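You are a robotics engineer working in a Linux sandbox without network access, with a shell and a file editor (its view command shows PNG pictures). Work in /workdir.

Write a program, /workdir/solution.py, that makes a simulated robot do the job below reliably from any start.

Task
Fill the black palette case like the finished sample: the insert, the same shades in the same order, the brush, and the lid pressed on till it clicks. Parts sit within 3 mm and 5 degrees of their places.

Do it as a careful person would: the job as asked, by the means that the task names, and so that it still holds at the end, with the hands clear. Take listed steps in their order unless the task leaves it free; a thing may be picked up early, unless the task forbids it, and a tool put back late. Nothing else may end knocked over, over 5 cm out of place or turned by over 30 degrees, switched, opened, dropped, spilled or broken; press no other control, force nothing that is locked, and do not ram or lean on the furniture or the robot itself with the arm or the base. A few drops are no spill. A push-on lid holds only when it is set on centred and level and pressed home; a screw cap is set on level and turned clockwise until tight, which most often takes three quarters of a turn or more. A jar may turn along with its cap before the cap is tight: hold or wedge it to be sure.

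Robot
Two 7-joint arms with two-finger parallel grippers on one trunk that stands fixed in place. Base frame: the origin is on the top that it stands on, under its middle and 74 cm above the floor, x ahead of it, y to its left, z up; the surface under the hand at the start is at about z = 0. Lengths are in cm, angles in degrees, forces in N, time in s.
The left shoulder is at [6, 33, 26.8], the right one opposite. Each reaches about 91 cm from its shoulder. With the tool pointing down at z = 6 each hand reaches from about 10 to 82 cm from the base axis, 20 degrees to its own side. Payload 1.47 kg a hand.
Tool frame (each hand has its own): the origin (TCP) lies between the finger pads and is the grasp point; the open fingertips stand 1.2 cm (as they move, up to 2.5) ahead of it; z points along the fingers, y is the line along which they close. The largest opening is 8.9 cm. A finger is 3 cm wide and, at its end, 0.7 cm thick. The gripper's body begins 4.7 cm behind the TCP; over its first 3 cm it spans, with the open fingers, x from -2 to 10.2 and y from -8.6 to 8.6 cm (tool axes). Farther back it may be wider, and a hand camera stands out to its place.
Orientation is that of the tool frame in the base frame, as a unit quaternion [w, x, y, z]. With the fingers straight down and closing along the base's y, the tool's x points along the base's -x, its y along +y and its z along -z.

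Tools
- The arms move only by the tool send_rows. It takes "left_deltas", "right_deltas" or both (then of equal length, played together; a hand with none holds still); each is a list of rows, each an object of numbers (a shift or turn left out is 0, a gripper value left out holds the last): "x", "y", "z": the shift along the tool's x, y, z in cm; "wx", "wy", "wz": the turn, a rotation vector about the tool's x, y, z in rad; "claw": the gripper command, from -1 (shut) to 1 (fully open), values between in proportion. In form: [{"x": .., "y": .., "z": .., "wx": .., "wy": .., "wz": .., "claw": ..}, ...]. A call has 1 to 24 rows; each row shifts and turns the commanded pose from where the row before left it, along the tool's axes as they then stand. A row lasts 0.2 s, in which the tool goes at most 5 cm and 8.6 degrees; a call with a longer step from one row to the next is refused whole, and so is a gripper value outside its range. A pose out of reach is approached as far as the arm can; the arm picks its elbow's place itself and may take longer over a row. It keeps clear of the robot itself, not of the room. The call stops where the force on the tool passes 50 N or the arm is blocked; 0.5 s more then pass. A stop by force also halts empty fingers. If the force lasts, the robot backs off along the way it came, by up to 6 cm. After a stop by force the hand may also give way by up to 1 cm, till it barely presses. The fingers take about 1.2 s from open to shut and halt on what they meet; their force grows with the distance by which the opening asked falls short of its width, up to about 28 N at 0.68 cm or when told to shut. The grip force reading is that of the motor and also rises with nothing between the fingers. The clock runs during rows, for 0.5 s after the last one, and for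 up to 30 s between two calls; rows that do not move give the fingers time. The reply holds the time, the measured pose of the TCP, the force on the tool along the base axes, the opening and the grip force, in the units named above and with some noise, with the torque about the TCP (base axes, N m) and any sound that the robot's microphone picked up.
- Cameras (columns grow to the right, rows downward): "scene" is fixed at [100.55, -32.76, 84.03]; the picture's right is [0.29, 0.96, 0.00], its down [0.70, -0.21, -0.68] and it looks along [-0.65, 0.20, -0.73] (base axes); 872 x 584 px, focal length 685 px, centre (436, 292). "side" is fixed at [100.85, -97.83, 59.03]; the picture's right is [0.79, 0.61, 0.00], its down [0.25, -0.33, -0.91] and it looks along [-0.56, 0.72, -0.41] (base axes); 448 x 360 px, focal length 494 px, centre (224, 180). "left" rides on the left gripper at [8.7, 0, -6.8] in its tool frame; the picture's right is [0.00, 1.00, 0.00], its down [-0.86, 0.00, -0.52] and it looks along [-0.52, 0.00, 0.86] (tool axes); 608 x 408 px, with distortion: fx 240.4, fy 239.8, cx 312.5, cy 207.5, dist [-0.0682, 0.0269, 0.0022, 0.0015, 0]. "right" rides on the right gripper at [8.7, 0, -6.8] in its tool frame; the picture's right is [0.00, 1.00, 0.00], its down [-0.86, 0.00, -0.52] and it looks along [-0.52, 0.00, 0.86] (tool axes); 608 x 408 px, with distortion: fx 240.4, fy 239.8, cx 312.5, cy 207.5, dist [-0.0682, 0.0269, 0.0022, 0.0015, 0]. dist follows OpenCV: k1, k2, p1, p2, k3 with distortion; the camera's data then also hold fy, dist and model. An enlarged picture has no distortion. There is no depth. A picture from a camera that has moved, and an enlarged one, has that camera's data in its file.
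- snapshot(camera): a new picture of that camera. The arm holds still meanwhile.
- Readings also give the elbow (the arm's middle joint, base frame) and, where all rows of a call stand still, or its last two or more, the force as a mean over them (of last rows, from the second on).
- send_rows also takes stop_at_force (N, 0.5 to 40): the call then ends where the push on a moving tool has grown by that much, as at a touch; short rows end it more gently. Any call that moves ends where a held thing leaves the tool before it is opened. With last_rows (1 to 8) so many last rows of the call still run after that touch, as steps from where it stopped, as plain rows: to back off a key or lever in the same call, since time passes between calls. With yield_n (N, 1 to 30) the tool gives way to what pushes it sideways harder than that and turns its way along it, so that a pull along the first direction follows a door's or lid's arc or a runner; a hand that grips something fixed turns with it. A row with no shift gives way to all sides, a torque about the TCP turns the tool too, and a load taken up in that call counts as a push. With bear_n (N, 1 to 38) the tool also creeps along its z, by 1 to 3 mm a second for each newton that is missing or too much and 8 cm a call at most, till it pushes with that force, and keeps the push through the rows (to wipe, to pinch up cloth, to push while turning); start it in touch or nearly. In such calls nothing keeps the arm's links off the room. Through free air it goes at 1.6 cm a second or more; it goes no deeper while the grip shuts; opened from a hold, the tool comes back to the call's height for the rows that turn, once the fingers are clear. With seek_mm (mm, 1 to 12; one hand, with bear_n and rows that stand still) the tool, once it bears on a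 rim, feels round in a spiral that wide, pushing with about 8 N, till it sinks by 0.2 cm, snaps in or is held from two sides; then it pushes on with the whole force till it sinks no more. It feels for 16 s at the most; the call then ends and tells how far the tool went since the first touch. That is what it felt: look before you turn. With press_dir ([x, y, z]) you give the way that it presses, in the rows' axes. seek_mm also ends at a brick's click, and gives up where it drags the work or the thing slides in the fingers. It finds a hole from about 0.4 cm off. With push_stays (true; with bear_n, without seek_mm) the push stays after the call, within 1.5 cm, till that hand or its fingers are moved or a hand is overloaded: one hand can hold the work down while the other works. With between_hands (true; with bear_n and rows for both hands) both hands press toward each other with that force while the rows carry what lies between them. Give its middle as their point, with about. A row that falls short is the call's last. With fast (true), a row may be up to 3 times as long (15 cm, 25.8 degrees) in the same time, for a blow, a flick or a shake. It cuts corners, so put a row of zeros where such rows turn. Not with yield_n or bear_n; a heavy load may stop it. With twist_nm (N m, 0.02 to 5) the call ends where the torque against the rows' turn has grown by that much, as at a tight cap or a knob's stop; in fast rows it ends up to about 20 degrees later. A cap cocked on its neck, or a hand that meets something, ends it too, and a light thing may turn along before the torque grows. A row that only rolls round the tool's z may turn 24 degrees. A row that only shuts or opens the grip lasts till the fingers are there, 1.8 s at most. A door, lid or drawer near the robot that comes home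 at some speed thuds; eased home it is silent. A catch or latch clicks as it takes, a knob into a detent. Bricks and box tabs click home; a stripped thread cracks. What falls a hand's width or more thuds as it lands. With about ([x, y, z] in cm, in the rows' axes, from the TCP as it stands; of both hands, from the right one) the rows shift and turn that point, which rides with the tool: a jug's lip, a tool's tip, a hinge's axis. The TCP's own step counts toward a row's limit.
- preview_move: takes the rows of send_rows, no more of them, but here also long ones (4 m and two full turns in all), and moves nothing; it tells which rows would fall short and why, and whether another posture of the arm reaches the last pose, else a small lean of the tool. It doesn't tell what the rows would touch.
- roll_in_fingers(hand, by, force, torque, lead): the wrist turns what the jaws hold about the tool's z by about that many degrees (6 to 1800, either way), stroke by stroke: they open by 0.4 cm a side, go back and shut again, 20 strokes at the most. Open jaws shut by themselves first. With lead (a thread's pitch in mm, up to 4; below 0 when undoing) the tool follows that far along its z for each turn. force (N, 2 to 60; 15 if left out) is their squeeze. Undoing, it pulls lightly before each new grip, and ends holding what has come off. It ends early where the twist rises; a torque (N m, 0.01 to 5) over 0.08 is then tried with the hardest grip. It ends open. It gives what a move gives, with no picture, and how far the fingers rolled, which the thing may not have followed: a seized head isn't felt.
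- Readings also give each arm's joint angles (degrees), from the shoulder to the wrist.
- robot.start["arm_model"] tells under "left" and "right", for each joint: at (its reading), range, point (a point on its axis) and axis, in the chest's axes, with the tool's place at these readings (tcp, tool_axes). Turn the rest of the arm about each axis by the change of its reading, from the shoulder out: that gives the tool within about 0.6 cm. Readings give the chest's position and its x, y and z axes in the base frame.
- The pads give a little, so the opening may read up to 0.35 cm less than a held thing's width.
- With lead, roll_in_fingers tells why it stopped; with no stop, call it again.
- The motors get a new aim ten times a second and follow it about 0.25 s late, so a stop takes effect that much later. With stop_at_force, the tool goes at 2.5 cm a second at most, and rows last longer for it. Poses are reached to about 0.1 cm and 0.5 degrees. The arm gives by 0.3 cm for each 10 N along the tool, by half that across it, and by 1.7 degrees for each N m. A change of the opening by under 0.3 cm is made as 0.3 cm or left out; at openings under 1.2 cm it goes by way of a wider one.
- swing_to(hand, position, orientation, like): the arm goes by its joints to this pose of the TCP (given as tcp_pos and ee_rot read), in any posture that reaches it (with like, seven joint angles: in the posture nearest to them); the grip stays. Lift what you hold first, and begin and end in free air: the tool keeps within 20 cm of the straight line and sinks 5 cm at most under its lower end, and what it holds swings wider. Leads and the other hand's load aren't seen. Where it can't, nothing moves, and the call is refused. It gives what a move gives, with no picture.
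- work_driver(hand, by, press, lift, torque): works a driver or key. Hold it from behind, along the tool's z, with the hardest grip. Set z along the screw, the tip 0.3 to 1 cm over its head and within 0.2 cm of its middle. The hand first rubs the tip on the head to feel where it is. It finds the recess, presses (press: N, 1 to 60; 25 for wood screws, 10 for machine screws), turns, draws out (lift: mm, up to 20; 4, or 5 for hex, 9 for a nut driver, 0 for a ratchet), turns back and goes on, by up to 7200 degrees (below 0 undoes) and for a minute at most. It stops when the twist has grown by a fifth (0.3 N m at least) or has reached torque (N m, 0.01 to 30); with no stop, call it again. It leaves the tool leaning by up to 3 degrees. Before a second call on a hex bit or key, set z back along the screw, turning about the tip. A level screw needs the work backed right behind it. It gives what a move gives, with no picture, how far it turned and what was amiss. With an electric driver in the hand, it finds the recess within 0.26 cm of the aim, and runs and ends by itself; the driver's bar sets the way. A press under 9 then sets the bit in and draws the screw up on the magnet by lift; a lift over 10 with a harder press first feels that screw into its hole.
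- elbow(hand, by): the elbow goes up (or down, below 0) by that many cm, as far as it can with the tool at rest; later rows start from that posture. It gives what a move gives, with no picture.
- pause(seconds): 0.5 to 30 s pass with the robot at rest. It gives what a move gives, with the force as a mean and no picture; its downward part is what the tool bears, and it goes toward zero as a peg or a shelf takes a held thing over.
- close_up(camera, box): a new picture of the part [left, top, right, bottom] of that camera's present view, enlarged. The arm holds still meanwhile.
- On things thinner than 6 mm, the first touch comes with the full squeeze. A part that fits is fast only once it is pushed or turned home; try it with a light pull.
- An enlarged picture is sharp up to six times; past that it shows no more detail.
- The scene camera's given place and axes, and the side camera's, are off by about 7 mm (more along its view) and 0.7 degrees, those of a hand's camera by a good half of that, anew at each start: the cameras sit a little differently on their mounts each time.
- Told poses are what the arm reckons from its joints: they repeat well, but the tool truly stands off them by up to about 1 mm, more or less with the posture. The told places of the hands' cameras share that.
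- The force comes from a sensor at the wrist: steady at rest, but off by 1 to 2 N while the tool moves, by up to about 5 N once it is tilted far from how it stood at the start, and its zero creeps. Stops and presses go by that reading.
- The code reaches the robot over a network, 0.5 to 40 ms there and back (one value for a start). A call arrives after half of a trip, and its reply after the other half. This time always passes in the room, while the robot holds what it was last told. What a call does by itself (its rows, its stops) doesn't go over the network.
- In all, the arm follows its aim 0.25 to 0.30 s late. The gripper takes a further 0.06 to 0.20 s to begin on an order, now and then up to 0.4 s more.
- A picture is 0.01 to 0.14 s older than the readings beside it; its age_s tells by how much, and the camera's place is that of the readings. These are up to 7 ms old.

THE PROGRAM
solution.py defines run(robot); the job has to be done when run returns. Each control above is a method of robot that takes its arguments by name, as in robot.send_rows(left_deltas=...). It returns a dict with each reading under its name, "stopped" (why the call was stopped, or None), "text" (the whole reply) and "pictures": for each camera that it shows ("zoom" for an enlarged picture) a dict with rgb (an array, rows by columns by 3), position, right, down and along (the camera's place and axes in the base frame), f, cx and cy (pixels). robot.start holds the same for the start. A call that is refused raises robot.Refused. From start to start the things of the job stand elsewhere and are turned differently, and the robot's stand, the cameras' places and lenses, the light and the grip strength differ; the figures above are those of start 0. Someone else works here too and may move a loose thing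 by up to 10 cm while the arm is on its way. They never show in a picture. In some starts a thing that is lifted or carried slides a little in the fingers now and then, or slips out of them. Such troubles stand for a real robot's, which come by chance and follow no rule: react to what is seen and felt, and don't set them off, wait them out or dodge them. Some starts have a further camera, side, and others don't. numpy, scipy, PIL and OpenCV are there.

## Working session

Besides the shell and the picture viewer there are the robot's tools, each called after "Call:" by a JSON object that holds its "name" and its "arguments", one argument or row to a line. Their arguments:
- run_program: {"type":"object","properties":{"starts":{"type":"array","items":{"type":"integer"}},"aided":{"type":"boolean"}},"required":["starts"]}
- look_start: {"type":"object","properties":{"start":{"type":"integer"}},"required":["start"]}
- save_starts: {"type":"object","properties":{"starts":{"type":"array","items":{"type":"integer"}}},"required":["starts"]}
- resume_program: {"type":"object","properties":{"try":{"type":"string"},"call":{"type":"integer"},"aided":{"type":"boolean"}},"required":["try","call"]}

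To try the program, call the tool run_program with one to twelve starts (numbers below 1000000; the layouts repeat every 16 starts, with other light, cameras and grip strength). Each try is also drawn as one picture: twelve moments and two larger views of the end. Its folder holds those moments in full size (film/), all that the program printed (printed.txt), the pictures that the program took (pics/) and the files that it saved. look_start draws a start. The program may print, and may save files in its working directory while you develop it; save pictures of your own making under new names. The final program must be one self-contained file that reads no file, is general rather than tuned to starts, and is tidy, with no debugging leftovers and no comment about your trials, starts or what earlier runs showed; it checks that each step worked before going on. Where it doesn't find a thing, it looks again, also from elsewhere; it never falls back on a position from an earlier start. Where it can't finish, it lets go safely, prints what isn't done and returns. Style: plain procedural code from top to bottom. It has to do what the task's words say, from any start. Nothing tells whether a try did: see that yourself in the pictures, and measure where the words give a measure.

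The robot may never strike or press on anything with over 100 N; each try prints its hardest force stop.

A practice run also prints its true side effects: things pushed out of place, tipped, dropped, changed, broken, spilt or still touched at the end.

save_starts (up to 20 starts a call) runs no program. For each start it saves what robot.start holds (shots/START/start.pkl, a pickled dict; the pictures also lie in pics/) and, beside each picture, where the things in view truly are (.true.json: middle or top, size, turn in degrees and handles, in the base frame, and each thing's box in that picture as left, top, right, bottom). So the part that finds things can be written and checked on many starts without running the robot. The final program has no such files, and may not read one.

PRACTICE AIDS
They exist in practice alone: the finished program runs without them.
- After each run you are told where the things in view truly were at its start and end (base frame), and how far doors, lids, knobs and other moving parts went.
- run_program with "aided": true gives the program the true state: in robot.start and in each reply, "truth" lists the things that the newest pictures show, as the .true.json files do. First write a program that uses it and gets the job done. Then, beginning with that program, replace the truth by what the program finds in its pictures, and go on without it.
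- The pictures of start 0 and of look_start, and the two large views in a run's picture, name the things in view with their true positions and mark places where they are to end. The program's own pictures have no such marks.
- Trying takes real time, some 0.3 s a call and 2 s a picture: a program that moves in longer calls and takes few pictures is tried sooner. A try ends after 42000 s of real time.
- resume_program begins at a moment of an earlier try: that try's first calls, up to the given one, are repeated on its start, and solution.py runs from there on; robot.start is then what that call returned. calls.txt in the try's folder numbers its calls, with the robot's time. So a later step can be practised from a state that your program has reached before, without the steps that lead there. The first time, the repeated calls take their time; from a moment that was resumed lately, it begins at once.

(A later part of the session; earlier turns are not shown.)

```bash
cd /workdir && cat dev/p1_head.py dev/p2_move.py dev/p3_see.py
```

```text
"""Fill the palette case like the sample: insert, five shades, brush, then the lid.

The right hand does the work, guided by its own camera. Poses are 4x4 matrices in the
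base frame and lengths are in cm. A part's frame has x along its length and z up.
"""
from itertools import permutations, product
from types import SimpleNamespace

import cv2
import numpy as np
from numpy.linalg import inv, norm
from scipy.ndimage import distance_transform_edt, gaussian_filter1d
from scipy.optimize import least_squares
from scipy.spatial.transform import Rotation

# Each part's length and width, and how far it reaches above and below its frame's origin.
# The origin is on the case's rim, the top of the insert, of a pan and of a pan's post,
# the brush's axis and the upper edge of the lid's gold band.
SIZE = {
    "case": (16.56, 5.78, 0.0, 1.08),
    "insert": (15.9, 5.1, 0.0, 1.1),
    "pan": (2.6, 2.6, 0.0, 0.4),
    "post": (1.8, 1.8, 0.0, 1.2),
    "brush": (11.8, 0.65, 0.325, 0.325),
    "lid": (16.6, 5.8, 0.68, 0.35),
}
CASE_DEPTH = 0.68
# The blocks round the case's corners: where they begin, how thick they are and how far below its rim they end.
BLOCK_START, BLOCK_THICKNESS, BLOCK_DROP = np.array([6.5, 1.6]), 0.8, 0.45
INSERT_TOP = SIZE["insert"][3] - CASE_DEPTH
WELLS = [(3.08 * i, 0.8) for i in range(-2, 3)]
WELL_DEPTH = 0.42
SLOT_Y, SLOT_DEPTH = -1.58, 0.5
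POWDER_RADIUS = 1.25
FERRULE = (2.42, 4.65)
BAND_THICKNESS = 0.08
SAMPLE_TILT, SAMPLE_HEIGHT = 30.0, 2.5

# Heights over the case's rim at which a part is looked for, the tilt to expect of it,
# how far below its top it is gripped, and how far from its middle that may be.
LEVELS = {"case": (0.0,), "insert": (0.0, 0.9), "pan": (0.5, -0.7), "brush": (0.1, -0.7), "lid": (-0.75, 0.4)}
TILT_SPREAD = {"case": 0.5, "insert": 5.0, "pan": 12.0, "brush": 5.0, "lid": 5.0}
GRIP_DEPTH = {"insert": 0.7, "pan": 0.47, "brush": 0.6, "lid": 0.85}
GRIP_RANGE = {"insert": 4.5, "pan": 1.1, "brush": 2.4, "lid": 4.5}

SHOULDER = np.array([6.0, -33.0])
WORK_AREA = np.array([42.0, -18.0, 2.0])
FREE_HEIGHT = 10.5
FULL_OPENING = 8.88
DOWN = np.diag([1.0, -1.0, -1.0, 1.0])
ROW_KEYS = ("x", "y", "z", "wx", "wy", "wz")
WHOLE_VIEW, VIEW_PAST_FINGERS = (0, 0, 608, 408), (121, 10, 486, 255)
CELL = 0.15
CLIPPED = 250
GOOD_FIT = 0.6
TRIES = 10


class GiveUp(Exception):
    """The job cannot go on."""


# ---------------------------------------------------------------- geometry

def frame(x=0.0, y=0.0, z=0.0, yaw=0.0, pitch=0.0, roll=0.0):
    pose = np.eye(4)
    pose[:3, :3] = Rotation.from_euler("ZYX", [yaw, pitch, roll], degrees=True).as_matrix()
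    pose[:3, 3] = x, y, z
    return pose


def from_vector(vector):
    pose = np.eye(4)
    pose[:3, :3] = Rotation.from_rotvec(vector[3:]).as_matrix()
    pose[:3, 3] = vector[:3]
    return pose


def to_vector(pose):
    return np.r_[pose[:3, 3], Rotation.from_matrix(pose[:3, :3]).as_rotvec()]


def transform(pose, points):
    return np.asarray(points, float) @ pose[:3, :3].T + pose[:3, 3]


def heading(pose):
    return np.degrees(np.arctan2(pose[1, 0], pose[0, 0]))


def lean(pose):
    return np.degrees(np.arccos(min(1.0, abs(pose[2, 2]))))


def wrap(angle):
    return (angle + 180.0) % 360.0 - 180.0


def levelled(pose):
    return frame(*pose[:3, 3], heading(pose))


def at_height(pose, z):
    return frame(z=z - pose[2, 3]) @ pose


def apart(a, b):
    """Horizontal distance between two poses."""
    return norm(a[:2, 3] - b[:2, 3])


def gap(a, b):
    """Distance in cm and angle in degrees between two poses."""
    step = to_vector(inv(a) @ b)
    return norm(step[:3]), np.degrees(norm(step[3:]))


def turned_like(pose, other):
    """The pose or its half turn, whichever heads the other's way."""
    return pose if abs(wrap(heading(pose) - heading(other))) < 90 else pose @ frame(yaw=180)


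def corners(kind, pose, margin=0.0):
    length, width, above, below = SIZE[kind]
    return transform(pose, [(x * (length / 2 + margin), y * (width / 2 + margin), z)
                            for x in (-1, 1) for y in (-1, 1) for z in (above, -below)])


def covers(thing, points, margin):
    """Which points lie over or under the thing, counting it wider by the margin."""
    local = np.abs(transform(inv(levelled(thing.pose)), points)[..., :2])
    if thing.kind in ("pan", "post"):
        return norm(local, axis=-1) < SIZE[thing.kind][0] / 2 + margin
    return np.all(local < np.array(SIZE[thing.kind][:2]) / 2 + margin, axis=-1)


# ---------------------------------------------------------------- moving

def tool_pose(reply, hand="right"):
    w, x, y, z = reply[hand + "_ee_rot"]
    return from_vector(np.r_[reply[hand + "_tcp_pos"], Rotation.from_quat([x, y, z, w]).as_rotvec()])


def opening(job):
    return job.reply["right_gripper_width"]


def tip_reach(width):
    """How far the fingertips stand ahead of the TCP: the fingers swing on 5.5 cm links."""
    return np.sqrt(5.5 ** 2 - (width / 2 - 0.89) ** 2) - 3.0


def tip_height(job):
    return tool_pose(job.reply)[2, 3] - tip_reach(opening(job))


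def wrist_turn(pose):
    """How far the wrist is turned from the middle of its range, and the heading of that middle."""
    x, y = pose[:2, 3] - SHOULDER
    middle = np.degrees(np.arctan2(y, x)) + 10.0
    return wrap(heading(pose) - middle), middle


def easier_way(pose):
    """The pose or its half turn, whichever the wrist takes more easily."""
    return min((pose, pose @ frame(yaw=180)), key=lambda option: abs(wrist_turn(option)[0]))


def path(start, goal, step=4.0, turn=8.0):
    """Poses along a straight move that turns the way round which the wrist's range allows."""
    spin = sum(wrist_turn(goal)) - sum(wrist_turn(start)) if gap(start, goal)[1] > 10 else 0.0
    tilt = to_vector(frame(yaw=-spin) @ goal @ inv(start))[3:]
    shift = goal[:3, 3] - start[:3, 3]
    count = int(max(norm(shift) / step, (abs(spin) + np.degrees(norm(tilt))) / turn)) + 1
    poses = []
    for share in np.arange(count + 1) / count:
        poses.append(frame(yaw=spin * share) @ from_vector(np.r_[0, 0, 0, tilt * share]) @ start)
        poses[-1][:3, 3] = start[:3, 3] + shift * share
    return poses


def rows_along(poses):
    return [dict(zip(ROW_KEYS, to_vector(inv(a) @ b).tolist())) for a, b in zip(poses, poses[1:])]


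def reachable(job, goal):
    """Can the arm go up, across and down to the goal?"""
    height = max(job.aim[2, 3], goal[2, 3], FREE_HEIGHT)
    stops = job.aim, at_height(job.aim, height), at_height(goal, height), goal
    rows = [row for a, b in zip(stops, stops[1:]) for row in rows_along(path(a, b, 30.0, 60.0))]
    try:
        return "fall short" not in job.robot.preview_move(right_deltas=rows)["text"]
    except job.robot.Refused:
        return False


def play(job, rows, **options):
    """Send rows to the right arm, and listen for the lid's click."""
    job.reply = job.robot.send_rows(right_deltas=rows, **options)
    job.clicked |= any(sound in str(job.reply.get("heard")) for sound in ("click", "snap"))


def send(job, goal, step=4.0, **options):
    """One straight move of the commanded pose. False if it was stopped on the way."""
    rows = rows_along(path(job.aim, goal, step))
    for first in range(0, len(rows), 24):
        play(job, rows[first:first + 24], **options)
        if job.reply["stopped"]:
            job.aim = tool_pose(job.reply)
            return False
    job.aim = goal
    return True


def move(job, goal, step=4.0):
    """Move in a straight line and check that the tool got there."""
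    for _ in range(2):
        if not send(job, goal, step):
            return False
        distance, angle = gap(tool_pose(job.reply), goal)
        if distance < 0.45 and angle < 1.5:
            return True
        job.aim = tool_pose(job.reply)
    return False


def lower(job, goal, force):
    """Ease down to the goal in short stages, each correcting the joints' lag. False at a touch."""
    resting = job.reply["right_wrist_force"][2]
    for _ in range(25):
        error = to_vector(inv(tool_pose(job.reply)) @ goal)
        if error[2] < 0.03:
            return True
        step = 0.6 * error
        step[2] = min(error[2], 0.25)
        free = send(job, job.aim @ from_vector(step), 0.1, stop_at_force=force)
        if not free or job.reply["right_wrist_force"][2] - resting > force:
            return False
    return False


def swing(job, goal):
    """Go by the joints to the goal, in the posture that leaves the wrist room both ways."""
    turn, middle = wrist_turn(goal)
    x, y, z, w = Rotation.from_matrix(goal[:3, :3]).as_quat().tolist()
    try:
        job.reply = job.robot.swing_to(hand="right", position=goal[:3, 3].tolist(), orientation=[w, x, y, z],
                                       like=[float(middle), -15.0, -10.0, 115.0, 0.0, 75.0, float(-turn)])
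    except job.robot.Refused:
        return False
    job.aim = tool_pose(job.reply)
    return gap(job.aim, goal)[0] < 2


def set_opening(job, width, sink=0.0):
    claw = float(np.clip(2 * width / FULL_OPENING - 1, -1, 1))
    play(job, [{"claw": claw, "z": float(sink)}])
    job.aim = tool_pose(job.reply) if job.reply["stopped"] else job.aim @ frame(z=sink)
    job.reply = job.robot.pause(seconds=0.5)


def park_left_arm(job):
    start = tool_pose(job.reply, "left")
    goal = frame(35, 33, max(start[2, 3], 30), 150) @ DOWN
    turn, shift = to_vector(goal @ inv(start))[3:], goal[:3, 3] - start[:3, 3]
    poses = []
    for share in np.linspace(0, 1, 25):
        poses.append(from_vector(np.r_[0, 0, 0, turn * share]) @ start)
        poses[-1][:3, 3] = start[:3, 3] + shift * share
    job.reply = job.robot.send_rows(left_deltas=rows_along(poses))
    if apart(tool_pose(job.reply, "left"), goal) > 15:
        raise GiveUp("the left arm does not get out of the way")


# ---------------------------------------------------------------- keeping clear

def finger_points(width):
    """Points on the fingers' tips and outer sides, in the tool frame."""
    outline = (0, 0), (0.35, 0), (0.7, 0), (1.05, 1.8), (1.4, 3.5), (2.3, 4.6), (4.0, 6.1)
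    return np.array([(x, side * (width / 2 + out), tip_reach(width) - up)
                     for x in np.linspace(-1.5, 1.5, 11) for side in (-1, 1) for out, up in outline])


def skyline(job, points, margin, without=None):
    """How high the known things stand at these places, counting each wider by the margin."""
    heights = np.full(len(points), -np.inf)
    for thing in job.things:
        if thing is not without and thing.pose is not None:
            under = covers(thing, points, margin)
            heights[under] = np.maximum(heights[under], corners(thing.kind, thing.pose)[:, 2].max())
    if job.case.pose is not None:
        at_corners = np.all(np.abs(transform(inv(job.case.pose), points)[:, :2]) > BLOCK_START - margin, axis=1)
        under = at_corners & covers(job.case, points, BLOCK_THICKNESS + margin)
        heights[under] = np.maximum(heights[under], job.rim - BLOCK_DROP)
    if job.sample is not None:
        uphill = -job.sample[:2, 2] / norm(job.sample[:2, 2])
        up, along = ((points[:, :2] - job.sample[:2, 3]) @ np.column_stack([uphill, job.sample[:2, 0]])).T
        under = (np.abs(along) < 9.1 + margin) & (np.abs(up - 1.7) < 4.8 + margin)
        slope = np.minimum(0.8 + (up + margin) * np.tan(np.radians(SAMPLE_TILT)), 2.4)
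        heights[under] = np.maximum(heights, job.sample[2, 3] + slope)[under]
    return heights


def safe_height(job, start, goal):
    """The lowest height of the TCP at which the fingers and their load pass over everything."""
    points = finger_points(opening(job))
    if job.held is not None:
        length, width, _, below = SIZE[job.held.kind]
        underside = list(product(np.linspace(-length, length, 13) / 2, (-width / 2, 0, width / 2), [-below]))
        points = np.vstack([points, transform(job.in_hand, underside)])
    swept = np.vstack([transform(at_height(pose, 0), points) for pose in path(start, goal, 1.5)])
    tops = np.maximum(skyline(job, swept, 1.2, job.held), job.rim + 0.7)
    return np.max(tops + 0.9 - swept[:, 2])


def travel(job, goal):
    """Go up, across and down to the goal. A load is carried slowly and as low as it safely can be."""
    if job.held is None and apart(job.aim, goal) > 8:
        height = FREE_HEIGHT
    else:
        height = safe_height(job, job.aim, goal)
    step = 4.0 if job.held is None else 2.5
    if job.aim[2, 3] < height - 0.2 and not move(job, at_height(job.aim, height), 1.0):
        return False
    if goal[2, 3] < height - 0.2 and not move(job, at_height(goal, height), step):
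        return False
    return move(job, goal, step)


# ---------------------------------------------------------------- pictures

def camera_pose(picture):
    axes = np.column_stack([picture["right"], picture["down"], picture["along"]])
    return from_vector(np.r_[picture["position"], Rotation.from_matrix(axes).as_rotvec()])


def hand_for_eye(job, eye, yaw, tilt=0.0):
    """The tool pose that brings the camera to this place. Tilt turns its view downward."""
    pose = frame(yaw=yaw) @ DOWN @ frame(pitch=tilt)
    return frame(*(eye - (pose @ job.mount @ job.correction)[:3, 3])) @ pose


def take_picture(job, box):
    job.reply = job.robot.pause(seconds=0.5)
    picture = job.robot.close_up(camera="right", box=[int(edge) for edge in box])["pictures"]["zoom"]
    return SimpleNamespace(rgb=picture["rgb"].astype(np.float32), told=camera_pose(picture), f=picture["f"],
                           centre=np.array([picture["cx"], picture["cy"]]), tool=tool_pose(job.reply),
                           opening=opening(job), screens=job.screens)


def look_at(job, points):
    """An enlarged picture that takes in these points."""
    lens = job.lens
    local = transform(inv(tool_pose(job.reply) @ job.mount @ job.correction), points)
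    rays = np.clip(local[:, :2] / np.maximum(local[:, 2:], 1.0), -1.5, 1.5)
    pixels = rays * lens["f"] + (lens["cx"], lens["cy"])
    limit = np.array(lens["rgb"].shape[1::-1])
    half = limit * np.clip(np.max(np.ptp(pixels, axis=0) / limit), 1 / 6, 1) / 2
    middle = np.clip((pixels.min(0) + pixels.max(0)) / 2, half, limit - half)
    return take_picture(job, np.r_[middle - half, middle + half])


def project(view, points, correction):
    local = transform(inv(view.told @ correction), points)
    return view.centre + view.f * local[..., :2] / np.maximum(local[..., 2:], 1e-3)


def hidden(view, points, correction):
    """Which points lie behind the fingers, or in line with one of the view's screening rectangles."""
    camera = (view.told @ correction)[:3, 3]
    eye = transform(inv(view.tool), camera)
    rays = transform(inv(view.tool), points) - eye
    half, tip = view.opening / 2, tip_reach(view.opening)
    covered = np.zeros(rays.shape[:-1], bool)
    for x in (1.6, 0.8, 0.0, -0.8, -1.6):
        share = (x - eye[0]) / np.minimum(rays[..., 0], -1e-6)
        y, z = np.abs(eye[1] + share * rays[..., 1]), eye[2] + share * rays[..., 2]
        finger = (y > half - 0.15) & (y < half + 1.6) & (z < tip + 0.15)
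        linkage = (y > half - 0.4) & (z < tip - 3.4)
        covered |= (share < 1) & (finger | linkage)
    for pose, half_size in view.screens:
        eye = transform(inv(pose), camera)
        rays = transform(inv(pose), points) - eye
        spots = eye[:2] + rays[..., :2] * eye[2] / np.maximum(-rays[..., 2:], 1e-6)
        covered |= np.all(np.abs(spots) < half_size, axis=-1)
    return covered


def colours_at(view, points, correction):
    """The colours seen at an array of points; NaN where the picture does not show them."""
    pixels = (project(view, points, correction) - 0.5).astype(np.float32)
    colours = cv2.remap(view.rgb, pixels.reshape(len(points), -1, 2), None, cv2.INTER_LINEAR,
                        borderValue=(np.nan,) * 3).reshape(points.shape)
    colours[hidden(view, points, correction)] = np.nan
    return colours


def woodness(rgb):
    return rgb[..., 0] - 0.82 * rgb[..., 2]


def hue(rgb):
    light = np.log(rgb + 8)
    return light - light.mean(axis=-1, keepdims=True)


def goldness(rgb):
    return np.log((rgb[..., 0] + 8) / (rgb[..., 2] + 8))


# ---------------------------------------------------------------- measuring a part by its edges

def rectangle_edges(kind, eye):
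    """The case's and the insert's outer edges, or the inner edges of the lid's band, as the eye sees them."""
    length, width, _, below = SIZE[kind]
    signal, corner = {"case": (woodness, 2.0),
                      "insert": (lambda rgb: -rgb[..., 2], 0.4),
                      "lid": (lambda rgb: 160 * goldness(rgb), 0.4)}[kind]
    edges = []
    for out, along, half, span in (((1, 0, 0), (0, 1, 0), length / 2, width / 2),
                                   ((0, 1, 0), (1, 0, 0), width / 2, length / 2)):
        for outward in (np.array(out), -np.array(out)):
            facing = (eye @ outward - half) / eye[2]
            points = half * outward + np.outer(np.linspace(corner - span, span - corner, 36 if span > 4 else 18), along)
            if kind == "lid":
                points -= BAND_THICKNESS * outward + (0, 0, below * (facing < 0))
            # A black wall that faces the eye mirrors the board, which leaves no clear edge.
            if kind != "case" or facing < 0.02:
                edges.append((points, outward, along, signal))
    return edges


def pan_edges(colour):
    """Four quarters of the powder's outline: going outward, the first place where its hue ends."""
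    def left_behind(rgb):
        change = norm(hue(rgb) - hue(colour), axis=-1) / max(norm(hue(colour)), 0.15)
        return 100 * np.maximum.accumulate(np.minimum(change, 0.85), axis=1)

    edges = []
    for angles in np.radians(np.arange(-42, 318, 6)).reshape(4, -1):
        outward = np.column_stack([np.cos(angles), np.sin(angles), 0 * angles])
        edges.append((POWDER_RADIUS * outward, outward, np.cross((0, 0, 1), outward), left_behind))
    return edges


def brush_edges(eye):
    """Both flanks of the handle and its ferrule, the handle's end, and where the two meet."""
    def past_the_black(rgb):
        light = np.minimum.accumulate(np.log(rgb[:, ::-1, 0] + 8), axis=1)[:, ::-1]
        return 40 * np.minimum(light, light[:, :1] + 0.7)

    def flank(rgb):
        return np.where(stations[:, None] < FERRULE[0], rgb[..., 0], -100 * goldness(rgb))

    radius, end, axis = SIZE["brush"][1] / 2, -SIZE["brush"][0] / 2, np.array([1.0, 0, 0])
    stations = np.r_[np.linspace(-4.8, FERRULE[0] - 0.4, 30), np.linspace(FERRULE[0] + 0.4, FERRULE[1] - 0.3, 8)]
    facing = eye * (0, 1, 1) / norm(eye[1:])
    side = np.cross(axis, facing)
    angles = np.linspace(-0.8, 0.8, 9)
    arc = np.outer(np.cos(angles), facing) + np.outer(np.sin(angles), side)
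    tangent = np.cross(axis, arc)
    return [(np.outer(stations, axis) + radius * side, side, np.cross(facing, side), flank),
            (np.outer(stations, axis) - radius * side, -side, np.cross(side, facing), flank),
            (FERRULE[0] * axis + radius * arc, axis, tangent, lambda rgb: rgb[..., 0] - rgb[..., 2]),
            (end * axis + 0.2 * arc * np.sign(eye[0] - end), -axis, tangent, past_the_black)]


def find_edges(view, kind, pose, correction, reach):
    """Search across each edge of the part, out to reach, for where the picture shows it."""
    eye = (inv(pose) @ view.told @ correction)[:3, 3]
    if kind == "pan":
        edges = pan_edges(powder_colour(view, pose, correction))
    else:
        edges = brush_edges(eye) if kind == "brush" else rectangle_edges(kind, eye)
    across = np.linspace(-reach, reach, 41)
    pitch = across[1] - across[0]
    found = []
    for number, (points, outward, along, signal) in enumerate(edges):
        outward, along = np.broadcast_to(outward, points.shape), np.broadcast_to(along, points.shape)
        strips = (points[:, None, None] + across[:, None, None] * outward[:, None, None]
                  + np.linspace(-0.08, 0.08, 5)[:, None] * along[:, None, None])
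        profile = signal(colours_at(view, transform(pose, strips), correction).mean(axis=2))
        pixel = np.median(norm(points - eye, axis=1)) / view.f
        blur = max(0.7, 0.9 * pixel / pitch)
        slope = gaussian_filter1d(profile, blur, axis=1, order=1, mode="nearest") * blur * 2.5
        seen = np.isfinite(slope).all(axis=1)
        slope = np.nan_to_num(slope)
        peak = (slope * (1 - 0.4 * (across / reach) ** 2))[:, 1:-1].argmax(axis=1) + 1
        before, top, after = (slope[np.arange(len(points)), peak + k] for k in (-1, 0, 1))
        summit = 0.5 * (after - before) / np.maximum(2 * top - before - after, 1e-6)
        offset = across[peak] + pitch * np.clip(summit, -1, 1)
        spot = project(view, transform(pose, points + offset[:, None] * outward), correction)
        tangent = project(view, transform(pose, points + offset[:, None] * outward + 0.01 * along), correction) - spot
        normal = tangent[:, ::-1] * (1, -1) / norm(tangent, axis=1, keepdims=True)
        found.append(np.column_stack([points, spot, normal * pixel, top > 7, 0 * top + number])[seen])
    return np.vstack(found + [np.zeros((0, 9))])


def powder_colour(view, pose, correction):
    """The colour in the middle of a pan, from its darker half so that glare does not count."""
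    x, y = np.meshgrid(np.linspace(-0.65, 0.65, 12), np.linspace(-0.65, 0.65, 12))
    colours = colours_at(view, transform(pose, np.dstack([x, y, 0 * x])), correction).reshape(-1, 3)
    colours = colours[np.isfinite(colours).all(axis=1)]
    if len(colours) < 20:
        return np.full(3, 128.0)
    return np.median(colours[np.argsort(colours.sum(axis=1))[:len(colours) // 2]], axis=0)


def edge_errors(view, edges, pose, correction):
    return ((project(view, transform(pose, edges[:, :3]), correction) - edges[:, 3:5]) * edges[:, 5:7]).sum(axis=1)


def fit_part(job, views, kind, guess, reach, z_spread, tilt_spread, calibrate=False, min_sides=2):
    """Fit the part's pose to its edges, and with calibrate also the camera's seat on the hand.

    Returns the pose and, from 0 to 1, how well the edges bear it out.
    """
    # Glare makes a pan look larger, and the dark slot the brush's handle, by a swell of its own in each view.
    over_slot = kind == "brush" and covers(job.insert, guess[:3, 3], 0)
    swell_limit = 0.1 if kind == "pan" else 0.25 if over_slot else 0.0
    extras = [0.6] * 3 + [0.012] * 3 if calibrate else [0.4 * swell_limit] * len(views) * (swell_limit > 0)
    slack = {"brush": 0.1, "lid": 0.045}.get(kind, 0.03)
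    turn = np.radians([tilt_spread, tilt_spread, 0.01 if kind == "pan" else 20.0])
    spread = np.r_[2 * reach, 2 * reach, z_spread, turn, extras]
    state = np.zeros(len(spread))

    def unpack(state):
        return guess @ from_vector(state[:6]), from_vector(state[6:]) if calibrate else job.correction

    def errors(state):
        swells = np.clip(state[6:], -swell_limit, swell_limit) if swell_limit else np.zeros(len(views))
        return np.concatenate([edge_errors(view, found, *unpack(state)) - swell * (found[:, 0] < FERRULE[0] - 0.1)
                               for view, found, swell in zip(views, edges, swells)])

    def residuals(state):
        misses = errors(state) * strong / max(width / 8, slack / 2)
        return np.r_[np.sign(misses) * np.sqrt(np.log1p(misses ** 2)) / 3, state / spread]

    finest = max(0.12, 2 * slack, 2.2 * norm(views[0].told[:3, 3] - guess[:3, 3]) / views[0].f)
    for width in np.maximum(reach * np.array([1, 0.6, 0.3, 0]), finest):
        edges = [find_edges(view, kind, *unpack(state), width) for view in views]
        strong, sides = np.vstack(edges)[:, 7:].T
        state = least_squares(residuals, state, x_scale=spread, max_nfev=25).x
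    pose, job.correction = unpack(state)
    good = strong * (np.abs(errors(state)) < slack + 0.4 * norm(np.vstack(edges)[:, 5:7], axis=1))
    shares = sorted(good[sides == side].mean() for side in np.unique(sides) if np.sum(sides == side) >= 4)
    if len(shares) < min_sides:
        return pose, 0.0
    return pose, (np.mean(shares) + shares[int(len(shares) > 3)]) / 2


def best_of(fits):
    return max(fits, key=lambda fit: fit[1])
```

```bash
cd /workdir && cat dev/p4_find.py dev/p5_look.py
```

```text
# ---------------------------------------------------------------- finding parts in a top view

def top_view(job, view, z):
    """The picture laid onto the level plane at height z: colours, their places, and which were seen."""
    eye = view.told @ job.correction
    rows, columns = view.rgb.shape[:2]
    pixels = np.array([(0, 0), (columns, 0), (0, rows), (columns, rows)])
    rays = np.c_[(pixels - view.centre) / view.f, np.ones(4)] @ eye[:3, :3].T
    spots = eye[:2, 3] + rays[:, :2] * (z - eye[2, 3]) / np.minimum(rays[:, 2:], -0.5)
    cells = round(min(norm(spots - spots.mean(axis=0), axis=1).max() + 3, 45) / CELL)
    x, y = np.meshgrid(*(middle + CELL * np.arange(-cells, cells + 1) for middle in spots.mean(axis=0)))
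    points = np.dstack([x, y, np.full_like(x, z)])
    rgb = colours_at(view, points, job.correction)
    seen = np.isfinite(rgb[..., 0])
    nearest = distance_transform_edt(~seen, return_distances=False, return_indices=True)
    return np.nan_to_num(rgb[tuple(nearest)]), points, seen


def patch_reader(image):
    """A function giving, for every cell at once, the mean over a box at an offset from that cell."""
    blurred = {}

    def patch(x, y, length, width):
        size = tuple(2 * int(side / CELL / 2) + 1 for side in (length, width))
        if size not in blurred:
            blurred[size] = cv2.blur(image, size)
        return np.roll(blurred[size], (-round(y / CELL), -round(x / CELL)), axis=(0, 1))
    return patch


def round_the_sides(kind, contrast):
    """Score of a rectangle: the contrast of its sides, the weaker ones counting most."""
    length, width = SIZE[kind][:2]

    def score(patch):
        sides = []
        for s in (-1, 1):
            sides.append(contrast(lambda out, thick: patch(s * (length / 2 + out), 0, thick, width - 1)))
            for x in (-length / 4, length / 4):
                sides.append(contrast(lambda out, thick: patch(x, s * (width / 2 + out), length / 2 - 1, thick)))
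        return 0.6 * np.min(sides, axis=0) + 0.4 * np.mean(sides, axis=0)
    return score


def brush_score(patch):
    """A dark handle that ends where it should, with a golden ferrule ahead of it."""
    def stands_out(x, length):
        return patch(x, 0, length, 0.4) - np.maximum(patch(x, -0.7, length, 0.4), patch(x, 0.7, length, 0.4))
    handle = [stands_out(-2.7, 4.0), stands_out(1.1, 2.2), patch(-5.3, 0, 0.7, 0.4) - patch(-6.5, 0, 0.7, 0.4)]
    return np.minimum(np.min(handle, axis=0)[..., 0], 0.2 + 2 * stands_out(4.0, 2.8)[..., 1])


def row_score(patch):
    return np.sort([patch(x, 0, 0.3, 0.3) for x, _ in WELLS], axis=0)[:4].mean(axis=0)


def disc_scores(rgb):
    """Near 1 where a disc of a pan's size has one colour and differs from all around it."""
    patch = patch_reader(rgb)
    middle = patch(0, 0, 1.0, 1.0)
    scores = []
    for angle in np.radians(np.arange(0, 360, 30)):
        inner, outer = (patch(r * np.cos(angle), r * np.sin(angle), 0.4, 0.4) for r in (0.85, 1.6))
        scores.append(np.minimum(norm(outer - inner, axis=2), 45) - 0.7 * np.minimum(norm(inner - middle, axis=2), 80))
    return np.sort(scores, axis=0)[1:9].mean(axis=0) / 45


def best_turn(image, score, angles):
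    """For every cell, the best score over these headings, and that heading."""
    size = image.shape[1::-1]
    best, best_angle = np.full(image.shape[:2], -np.inf), np.zeros(image.shape[:2])
    for angle in angles:
        turn = cv2.getRotationMatrix2D(((size[0] - 1) / 2, (size[1] - 1) / 2), float(angle), 1.0)
        turned = cv2.warpAffine(image, turn, size, borderMode=cv2.BORDER_REPLICATE)
        scores = cv2.warpAffine(score(patch_reader(turned)), turn, size, flags=cv2.WARP_INVERSE_MAP | cv2.INTER_LINEAR)
        best_angle[scores > best] = angle
        best = np.maximum(best, scores)
    return best, best_angle


def candidates(job, view, kind, z):
    """Scores and rough poses of what looks like this kind of part at height z, the likeliest first."""
    rgb, points, seen = top_view(job, view, z)
    half_turn = range(0, 180, 2)
    if kind == "pan":
        scores, angles, floor = disc_scores(rgb), np.zeros(seen.shape), 0.45
    elif kind == "sample":
        (scores, angles), floor = best_turn(disc_scores(rgb), row_score, half_turn), 0.3
    elif kind == "case":
        step = round_the_sides(kind, lambda strip: strip(0.6, 0.6) - strip(-0.9, 1.4))
        (scores, angles), floor = best_turn(np.log(np.maximum(woodness(rgb), 10)), step, half_turn), 0.3
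    elif kind == "insert":
        step = round_the_sides(kind, lambda strip: strip(-0.25, 0.3) - strip(0.35, 0.3))
        (scores, angles), floor = best_turn(np.log(rgb[..., 2] + 8), step, half_turn), 0.08
    elif kind == "lid":
        lines = cv2.dilate(cv2.morphologyEx(goldness(rgb), cv2.MORPH_TOPHAT, np.ones((5, 5))), np.ones((3, 3)))
        ridge = round_the_sides(kind, lambda strip: strip(0, 0.3) - (strip(-0.8, 0.3) + strip(0.7, 0.3)) / 2)
        (scores, angles), floor = best_turn(np.minimum(8 * lines, 1) * seen, ridge, half_turn), 0.12
    else:
        dark_and_gold = np.dstack([-np.log(rgb[..., 0] + 8), goldness(rgb)])
        (scores, angles), floor = best_turn(dark_and_gold, brush_score, range(0, 360, 3)), 0.25
    scores[~seen] = 0
    found = []
    while scores.max() > floor and len(found) < (16 if kind == "pan" else 3):
        cell = np.unravel_index(scores.argmax(), scores.shape)
        found.append((scores[cell], frame(*points[cell], angles[cell])))
        scores[norm(points - points[cell], axis=2) < 2] = 0
    return found


def facing_its_wells(job, view, pose):
    """The insert's pose or its half turn, whichever has the wells' rims where they are seen."""
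    angles = np.radians(np.arange(0, 360, 10))
    ring = np.column_stack([np.cos(angles), np.sin(angles), 0 * angles])
    rings = np.array([[(x, y, 0) + r * ring for x, y in WELLS] for r in np.linspace(1.1, 1.5, 9)])

    def rim_contrast(option):
        steps = np.ptp(colours_at(view, transform(option, rings), job.correction).mean(axis=-1), axis=0)
        return np.nansum(np.minimum(steps, 25)) / max(np.isfinite(steps).sum(), 1)
    return max((pose, pose @ frame(yaw=180)), key=rim_contrast)


def shade_gap(known, seen):
    """How unlike a known colour the seen one is, allowing for shadow and for overexposure."""
    gains = np.geomspace(0.3, 2.0, 60)
    lit = np.minimum(np.outer(gains, known), 254)
    dimming = np.log(np.mean(lit + 8, axis=1) / np.mean(seen + 8))
    return norm([norm(hue(lit) - hue(seen), axis=1), dimming, 0.2 * np.log(gains)], axis=0).min()


def match_shades(wanted, offered):
    """Which offered colour is each wanted one? The sample's lid dims them all alike and adds a haze.

    Returns the worst misfit, the order, and the chosen colours with what overexposure clipped put back.
    """
    orders = np.array(list(permutations(range(len(offered)), len(wanted))))
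    chosen, wanted = np.array(offered)[orders], np.array(wanted)
    clipped = chosen > CLIPPED
    weights = np.where(clipped, 0.01, 1.0)

    def mean(values):
        return np.average(np.broadcast_to(values, chosen.shape), (1, 2), weights, keepdims=True)

    spread = chosen - mean(chosen)
    gain = np.clip(mean(spread * wanted) / mean(spread ** 2), 0.4, 1.3)
    restored = np.where(clipped, mean(chosen) + (wanted - mean(wanted)) / gain, chosen)
    errors = wanted - mean(wanted) - gain * spread
    misfits = norm(np.where(clipped & (errors > 0), 0.3 * errors, errors), axis=2)
    best = norm(misfits, axis=1).argmin()
    return misfits[best].max(), orders[best], [colour * min(1, CLIPPED / colour.max()) for colour in restored[best]]


# ---------------------------------------------------------------- looking for things

def new_thing(name, kind, pose=None, colour=None):
    return SimpleNamespace(name=name, kind=kind, pose=pose, colour=colour, base=None, seat=None,
                           first_grip=None, first_place=None, done=False)


def has_its_colour(job, thing, view, pose):
    """Is the insert white, the brush's ferrule golden, a pan as near to its shade as to others or an empty well?"""
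    if thing is job.held or thing.kind in ("case", "lid"):
        return True
    if thing is job.brush:
        ferrule = list(product(np.linspace(*FERRULE, 10), np.linspace(-0.3, 0.3, 5), [0.15]))
        return np.sum(goldness(colours_at(view, transform(pose, [ferrule]), job.correction)) > 0.45) > 8
    if thing is job.insert:
        face = [(x, y, 0) for x in np.linspace(-7, 7, 15) for y in (-2.3, -0.9, 2.35)]
        blue = colours_at(view, transform(pose, [face]), job.correction)[..., 2]
        return np.sum(blue > 0.8 * np.median(view.rgb[..., 2])) > 0.6 * np.isfinite(blue).sum()
    colour = powder_colour(view, pose, job.correction)
    rivals = [other for other in job.things if other.kind == "pan"]
    if covers(job.insert, pose[:3, 3], 0):
        rivals.append(job.insert)
    nearest = min(shade_gap(rival.colour, colour) for rival in rivals)
    return shade_gap(thing.colour, colour) <= min(1.4 * nearest, 0.4)


def sightings(job, view, thing, levels):
    """Rough poses of what may be the thing in this picture, the likeliest first."""
    hits = [hit for z in levels for hit in candidates(job, view, thing.kind, z)]
    found = []
    for _, pose in sorted(hits, key=lambda hit: -hit[0]):
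        if all(apart(pose, other) > 1 for other in found) and has_its_colour(job, thing, view, pose):
            found.append(pose)
    return found


def recognise(job, view, thing, guess, levels, z_spread):
    """The thing's pose in a close picture, at the guess or else anywhere in it; None if it is not there."""
    def fit_from(start):
        pose, quality = fit_part(job, [view], thing.kind, start, 0.55, z_spread, TILT_SPREAD[thing.kind])
        return pose, quality * (abs(pose[2, 3] - start[2, 3]) < 1.6 and has_its_colour(job, thing, view, pose))

    pose, quality = fit_from(guess)
    if quality < 0.9:
        starts = [start for z in levels for start in sightings(job, view, thing, [z])[:2]]
        pose, quality = best_of([(pose, quality), *map(fit_from, starts)])
    if quality < 0.9:
        pose, quality = best_of([(pose, quality), fit_from(pose)])
    if quality < GOOD_FIT:
        return None
    if thing is job.insert:
        return facing_its_wells(job, view, pose)
    return pose if thing is job.brush else turned_like(pose, guess)


def levels_for(job, thing):
    return job.rim + np.array(LEVELS[thing.kind])


def view_from_above(job, kind, pose, yaw, aside):
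    """A close picture of a part at this pose, from over its end and a little aside; None if out of reach."""
    goal = hand_for_eye(job, transform(frame(*pose[:3, 3], yaw), (7.8, aside, 13.5)), yaw)
    goal = at_height(goal, max(goal[2, 3], safe_height(job, goal, goal)))
    if reachable(job, goal) and travel(job, goal):
        return look_at(job, corners(kind, pose, 1.3))
    return None


def close_look(job, thing, guess):
    """Look at the guess twice from just above it, from either end, and note the thing's pose if it is there."""
    ahead = heading(easier_way(levelled(job.case.pose if thing.kind == "pan" else guess)))
    for yaw in (ahead, ahead + 180):
        first = view_from_above(job, thing.kind, guess, yaw, 2.2)
        pose = first and recognise(job, first, thing, guess, levels_for(job, thing), 1.0)
        second = pose is not None and view_from_above(job, thing.kind, pose, yaw, -2.2)
        if not second:
            continue
        pose, quality = fit_part(job, [first, second], thing.kind, pose, 0.4, 1.0, TILT_SPREAD[thing.kind])
        if quality > GOOD_FIT:
            thing.pose = pose
            if thing.kind == "pan":
                colour = powder_colour(second, pose, job.correction)
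                thing.colour = colour if colour.max() < CLIPPED else thing.colour
            elif thing is job.insert and thing.colour is None:
                thing.colour = powder_colour(second, pose @ frame(*WELLS[2]), job.correction)
            return True
    return False


def wide_views(job, spot=None):
    """Pictures from high up: first of the spot, then all along the bench, from ever other places."""
    case = easier_way(levelled(job.case.pose))
    stations = [] if spot is None else [(spot, 28, 0), (spot, 34, 180)]
    stations += [(transform(case, (x, y, 0)), 36, turn)
                 for y, turn in ((0, 180), (-10, 0), (10, 0)) for x in (-24, -8, 8, 24)]
    for place, height, turn in stations:
        goal = hand_for_eye(job, (*place[:2], job.rim + height), heading(case) + turn, 14)
        if reachable(job, goal) and travel(job, goal):
            yield take_picture(job, VIEW_PAST_FINGERS)


def locate(job, thing):
    """Measure the thing from close by: where it was last, or else wherever wider looks show it."""
    set_opening(job, FULL_OPENING)
    if thing.pose is not None and close_look(job, thing, thing.pose):
        return
    for view in wide_views(job, None if thing.pose is None else thing.pose[:3, 3]):
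        for pose in sightings(job, view, thing, levels_for(job, thing))[:2]:
            if close_look(job, thing, turned_like(pose, thing.pose) if thing is job.case else pose):
                return
    raise GiveUp(f"the {thing.name} is nowhere to be seen")


# ---------------------------------------------------------------- getting ready

def calibrate_camera(job, guess):
    """Fit the case and the camera's seat on the hand to views from all round. True if the case is there."""
    stations = [((7, 0, 16), 0, 0), ((7, 5, 16), 0, 0), ((7, -5, 16), 0, 0), ((2, 0, 22), 0, 20),
                ((-7, 0, 16), 180, 0), ((-7, 5, 16), 180, 0), ((-7, -5, 16), 180, 0), ((-2, 0, 22), 180, 20),
                ((0, 2, 20), 90, 20), ((0, -2, 20), -90, 20)]
    goals = [hand_for_eye(job, transform(guess, eye), heading(guess) + yaw, tilt) for eye, yaw, tilt in stations]
    views = []
    for goal in sorted(goals, key=lambda goal: -wrist_turn(goal)[0]):
        if abs(wrist_turn(goal)[0]) < 140 and reachable(job, goal) and travel(job, goal):
            views.append(look_at(job, corners("case", guess, 1.8)))
    if len(views) < 5:
        return False
    pose, quality = fit_part(job, views, "case", guess, 1.2, 2.0, 0.3, calibrate=True)
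    if quality < 0.8:
        job.correction = np.eye(4)
        return False
    job.case.pose, job.rim = levelled(pose), pose[2, 3]
    return True


def find_case(job):
    for shift, yaw in (((0, 0), 45), ((-12, 12), 90), ((10, -12), 0), ((0, 0), -45)):
        if swing(job, hand_for_eye(job, WORK_AREA + (*shift, 42), yaw, 20)):
            view = take_picture(job, WHOLE_VIEW)
            for _, guess in candidates(job, view, "case", job.rim)[:2]:
                pose, quality = fit_part(job, [view], "case", guess, 0.8, 0.5, 0.5)
                if quality > GOOD_FIT and calibrate_camera(job, levelled(pose)):
                    return
    raise GiveUp("the case is nowhere to be seen")


def touch_down(job, spot):
    """Set the shut fingers down on this level spot. True if they met it at about its height."""
    goal = easier_way(levelled(spot)) @ frame(z=tip_reach(0)) @ DOWN
    if not travel(job, frame(z=1.8) @ goal):
        return False
    set_opening(job, 0)
    return not lower(job, frame(z=-0.6) @ goal, 3) and tip_height(job) < spot[2, 3] + 0.9


def rise(job, by=3.0):
    if not move(job, frame(z=by) @ job.aim, 0.6):
        raise GiveUp("the hand cannot rise")


def feel_height(job):
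    """Touch the case's floor, and make the camera's heights agree with the fingertips'."""
    locate(job, job.case)
    floor = job.case.pose @ frame(z=-CASE_DEPTH)
    if not touch_down(job, floor):
        raise GiveUp("the case's floor is not where it was seen")
    offset = tip_height(job) - floor[2, 3]
    job.correction = inv(job.mount) @ frame(z=-offset) @ job.mount @ job.correction
    job.case.pose = frame(z=offset) @ job.case.pose
    job.rim = job.case.pose[2, 3]
    rise(job)
    set_opening(job, FULL_OPENING)


def sample_in(job, view):
    """The pose of the sample's insert in this picture, or None."""
    for _, row in candidates(job, view, "sample", job.rim + SAMPLE_HEIGHT + 0.4)[:2]:
        guesses = [row @ frame(yaw=yaw, roll=roll) @ frame(y=-WELLS[0][1])
                   for yaw in (0, 180) for roll in (SAMPLE_TILT, -SAMPLE_TILT)]
        pose, quality = best_of(fit_part(job, [view], "insert", guess, 0.5, 0.5, 2.0) for guess in guesses)
        if quality > GOOD_FIT:
            return facing_its_wells(job, view, pose)
    return None


def read_sample(job, rough):
    """Look at the sample from several sides. Returns each look's five shades, and which way its brush points."""
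    looks, gold = [], 0.0
    for turn, back in ((-40, 8), (0, 13), (40, 8)):
        way = frame(*rough[:3, 3], np.degrees(np.arctan2(rough[1, 2], rough[0, 2])) + turn)
        goal = hand_for_eye(job, transform(way, (back, 0, 22)), heading(way), 10)
        if not (reachable(job, goal) and travel(job, goal)):
            continue
        view = look_at(job, corners("case", rough, 1.5))
        pose, quality = fit_part(job, [view], "insert", rough, 0.6, 1.0, 3.0)
        if quality > GOOD_FIT:
            job.sample = pose
            looks.append([powder_colour(view, pose @ frame(x, y), job.correction) for x, y in WELLS])
            ends = np.array([[(side * x, SLOT_Y, 0) for x in np.linspace(2.8, 5.4, 20)] for side in (1, -1)])
            colours = colours_at(view, transform(pose, ends), job.correction)
            ahead, behind = np.nan_to_num(goldness(colours)).mean(axis=1)
            gold += ahead - behind
    return looks, 0 if gold > 0 else 180


def note_things(job, view, best):
    """Note where this picture shows the insert, the brush, the lid and any pans not met before."""
    for thing in (job.insert, job.brush, job.lid):
        for score, pose in candidates(job, view, thing.kind, levels_for(job, thing)[0])[:1]:
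            if score > best.get(thing.name, 0):
                best[thing.name], thing.pose = score, pose
    for score, pose in candidates(job, view, "pan", job.rim + LEVELS["pan"][0]):
        if score > 0.78 and not any(covers(thing, pose[:3, 3], 0.5) for thing in job.things if thing.pose is not None):
            job.things.append(new_thing("spare pan", "pan", pose, powder_colour(view, pose, job.correction)))


def survey(job):
    """Find the sample and the parts. Returns the pans in the sample's order, and its brush's heading."""
    views, best, looks, brush_turn, noted = [], {}, [], 0, 0
    for view in wide_views(job):
        views.append(view)
        if len(views) < 4:
            continue
        for seen in sorted(views[noted:], key=lambda seen: apart(seen.told, job.case.pose)):
            rough = None if looks else sample_in(job, seen)
            if rough is not None:
                looks, brush_turn = read_sample(job, rough)
        if not looks:
            continue
        job.screens[:] = [(job.sample @ frame(z=0.3), (8.7, 3.4))]
        for seen in views[noted:]:
            note_things(job, seen, best)
        noted = len(views)
        pans = [thing for thing in job.things if thing.kind == "pan"][:12]
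        if len(pans) >= len(WELLS):
            matches = [match_shades(look, [pan.colour for pan in pans]) for look in looks]
            misfit, order, colours = min(matches, key=lambda match: match[0])
            if misfit < 30:
                for i, colour in zip(order, colours):
                    pans[i].colour = colour
                return [pans[i] for i in order], brush_turn
    raise GiveUp("the sample's shades are not all among the pans" if looks else "the sample is nowhere to be seen")


def plan(job):
    """The parts in the order of the work, each with its seat: on its base, at a height over the case's rim."""
    pans, brush_turn = survey(job)
    job.case.pose = turned_like(job.case.pose, job.sample)
    job.insert.base, job.insert.seat = job.case, frame(z=INSERT_TOP)
    for number, (pan, well) in enumerate(zip(pans, WELLS), 1):
        pan.name, pan.base = f"shade {number}", job.insert
        pan.seat = frame(*well, INSERT_TOP + SIZE["pan"][3] - WELL_DEPTH)
    job.brush.base = job.lid.base = job.insert
    job.brush.seat = frame(0, SLOT_Y, INSERT_TOP + SIZE["brush"][3] - SLOT_DEPTH, brush_turn)
    job.lid.seat = frame(z=SIZE["lid"][3])
    # The nearest wells are filled first, so that no pan is carried over an empty well of another shade.
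    if sum(transform(inv(job.case.pose), pan.pose[:3, 3])[0] for pan in pans) > 0:
        pans.reverse()
    return [job.insert, *pans, job.brush, job.lid]
```

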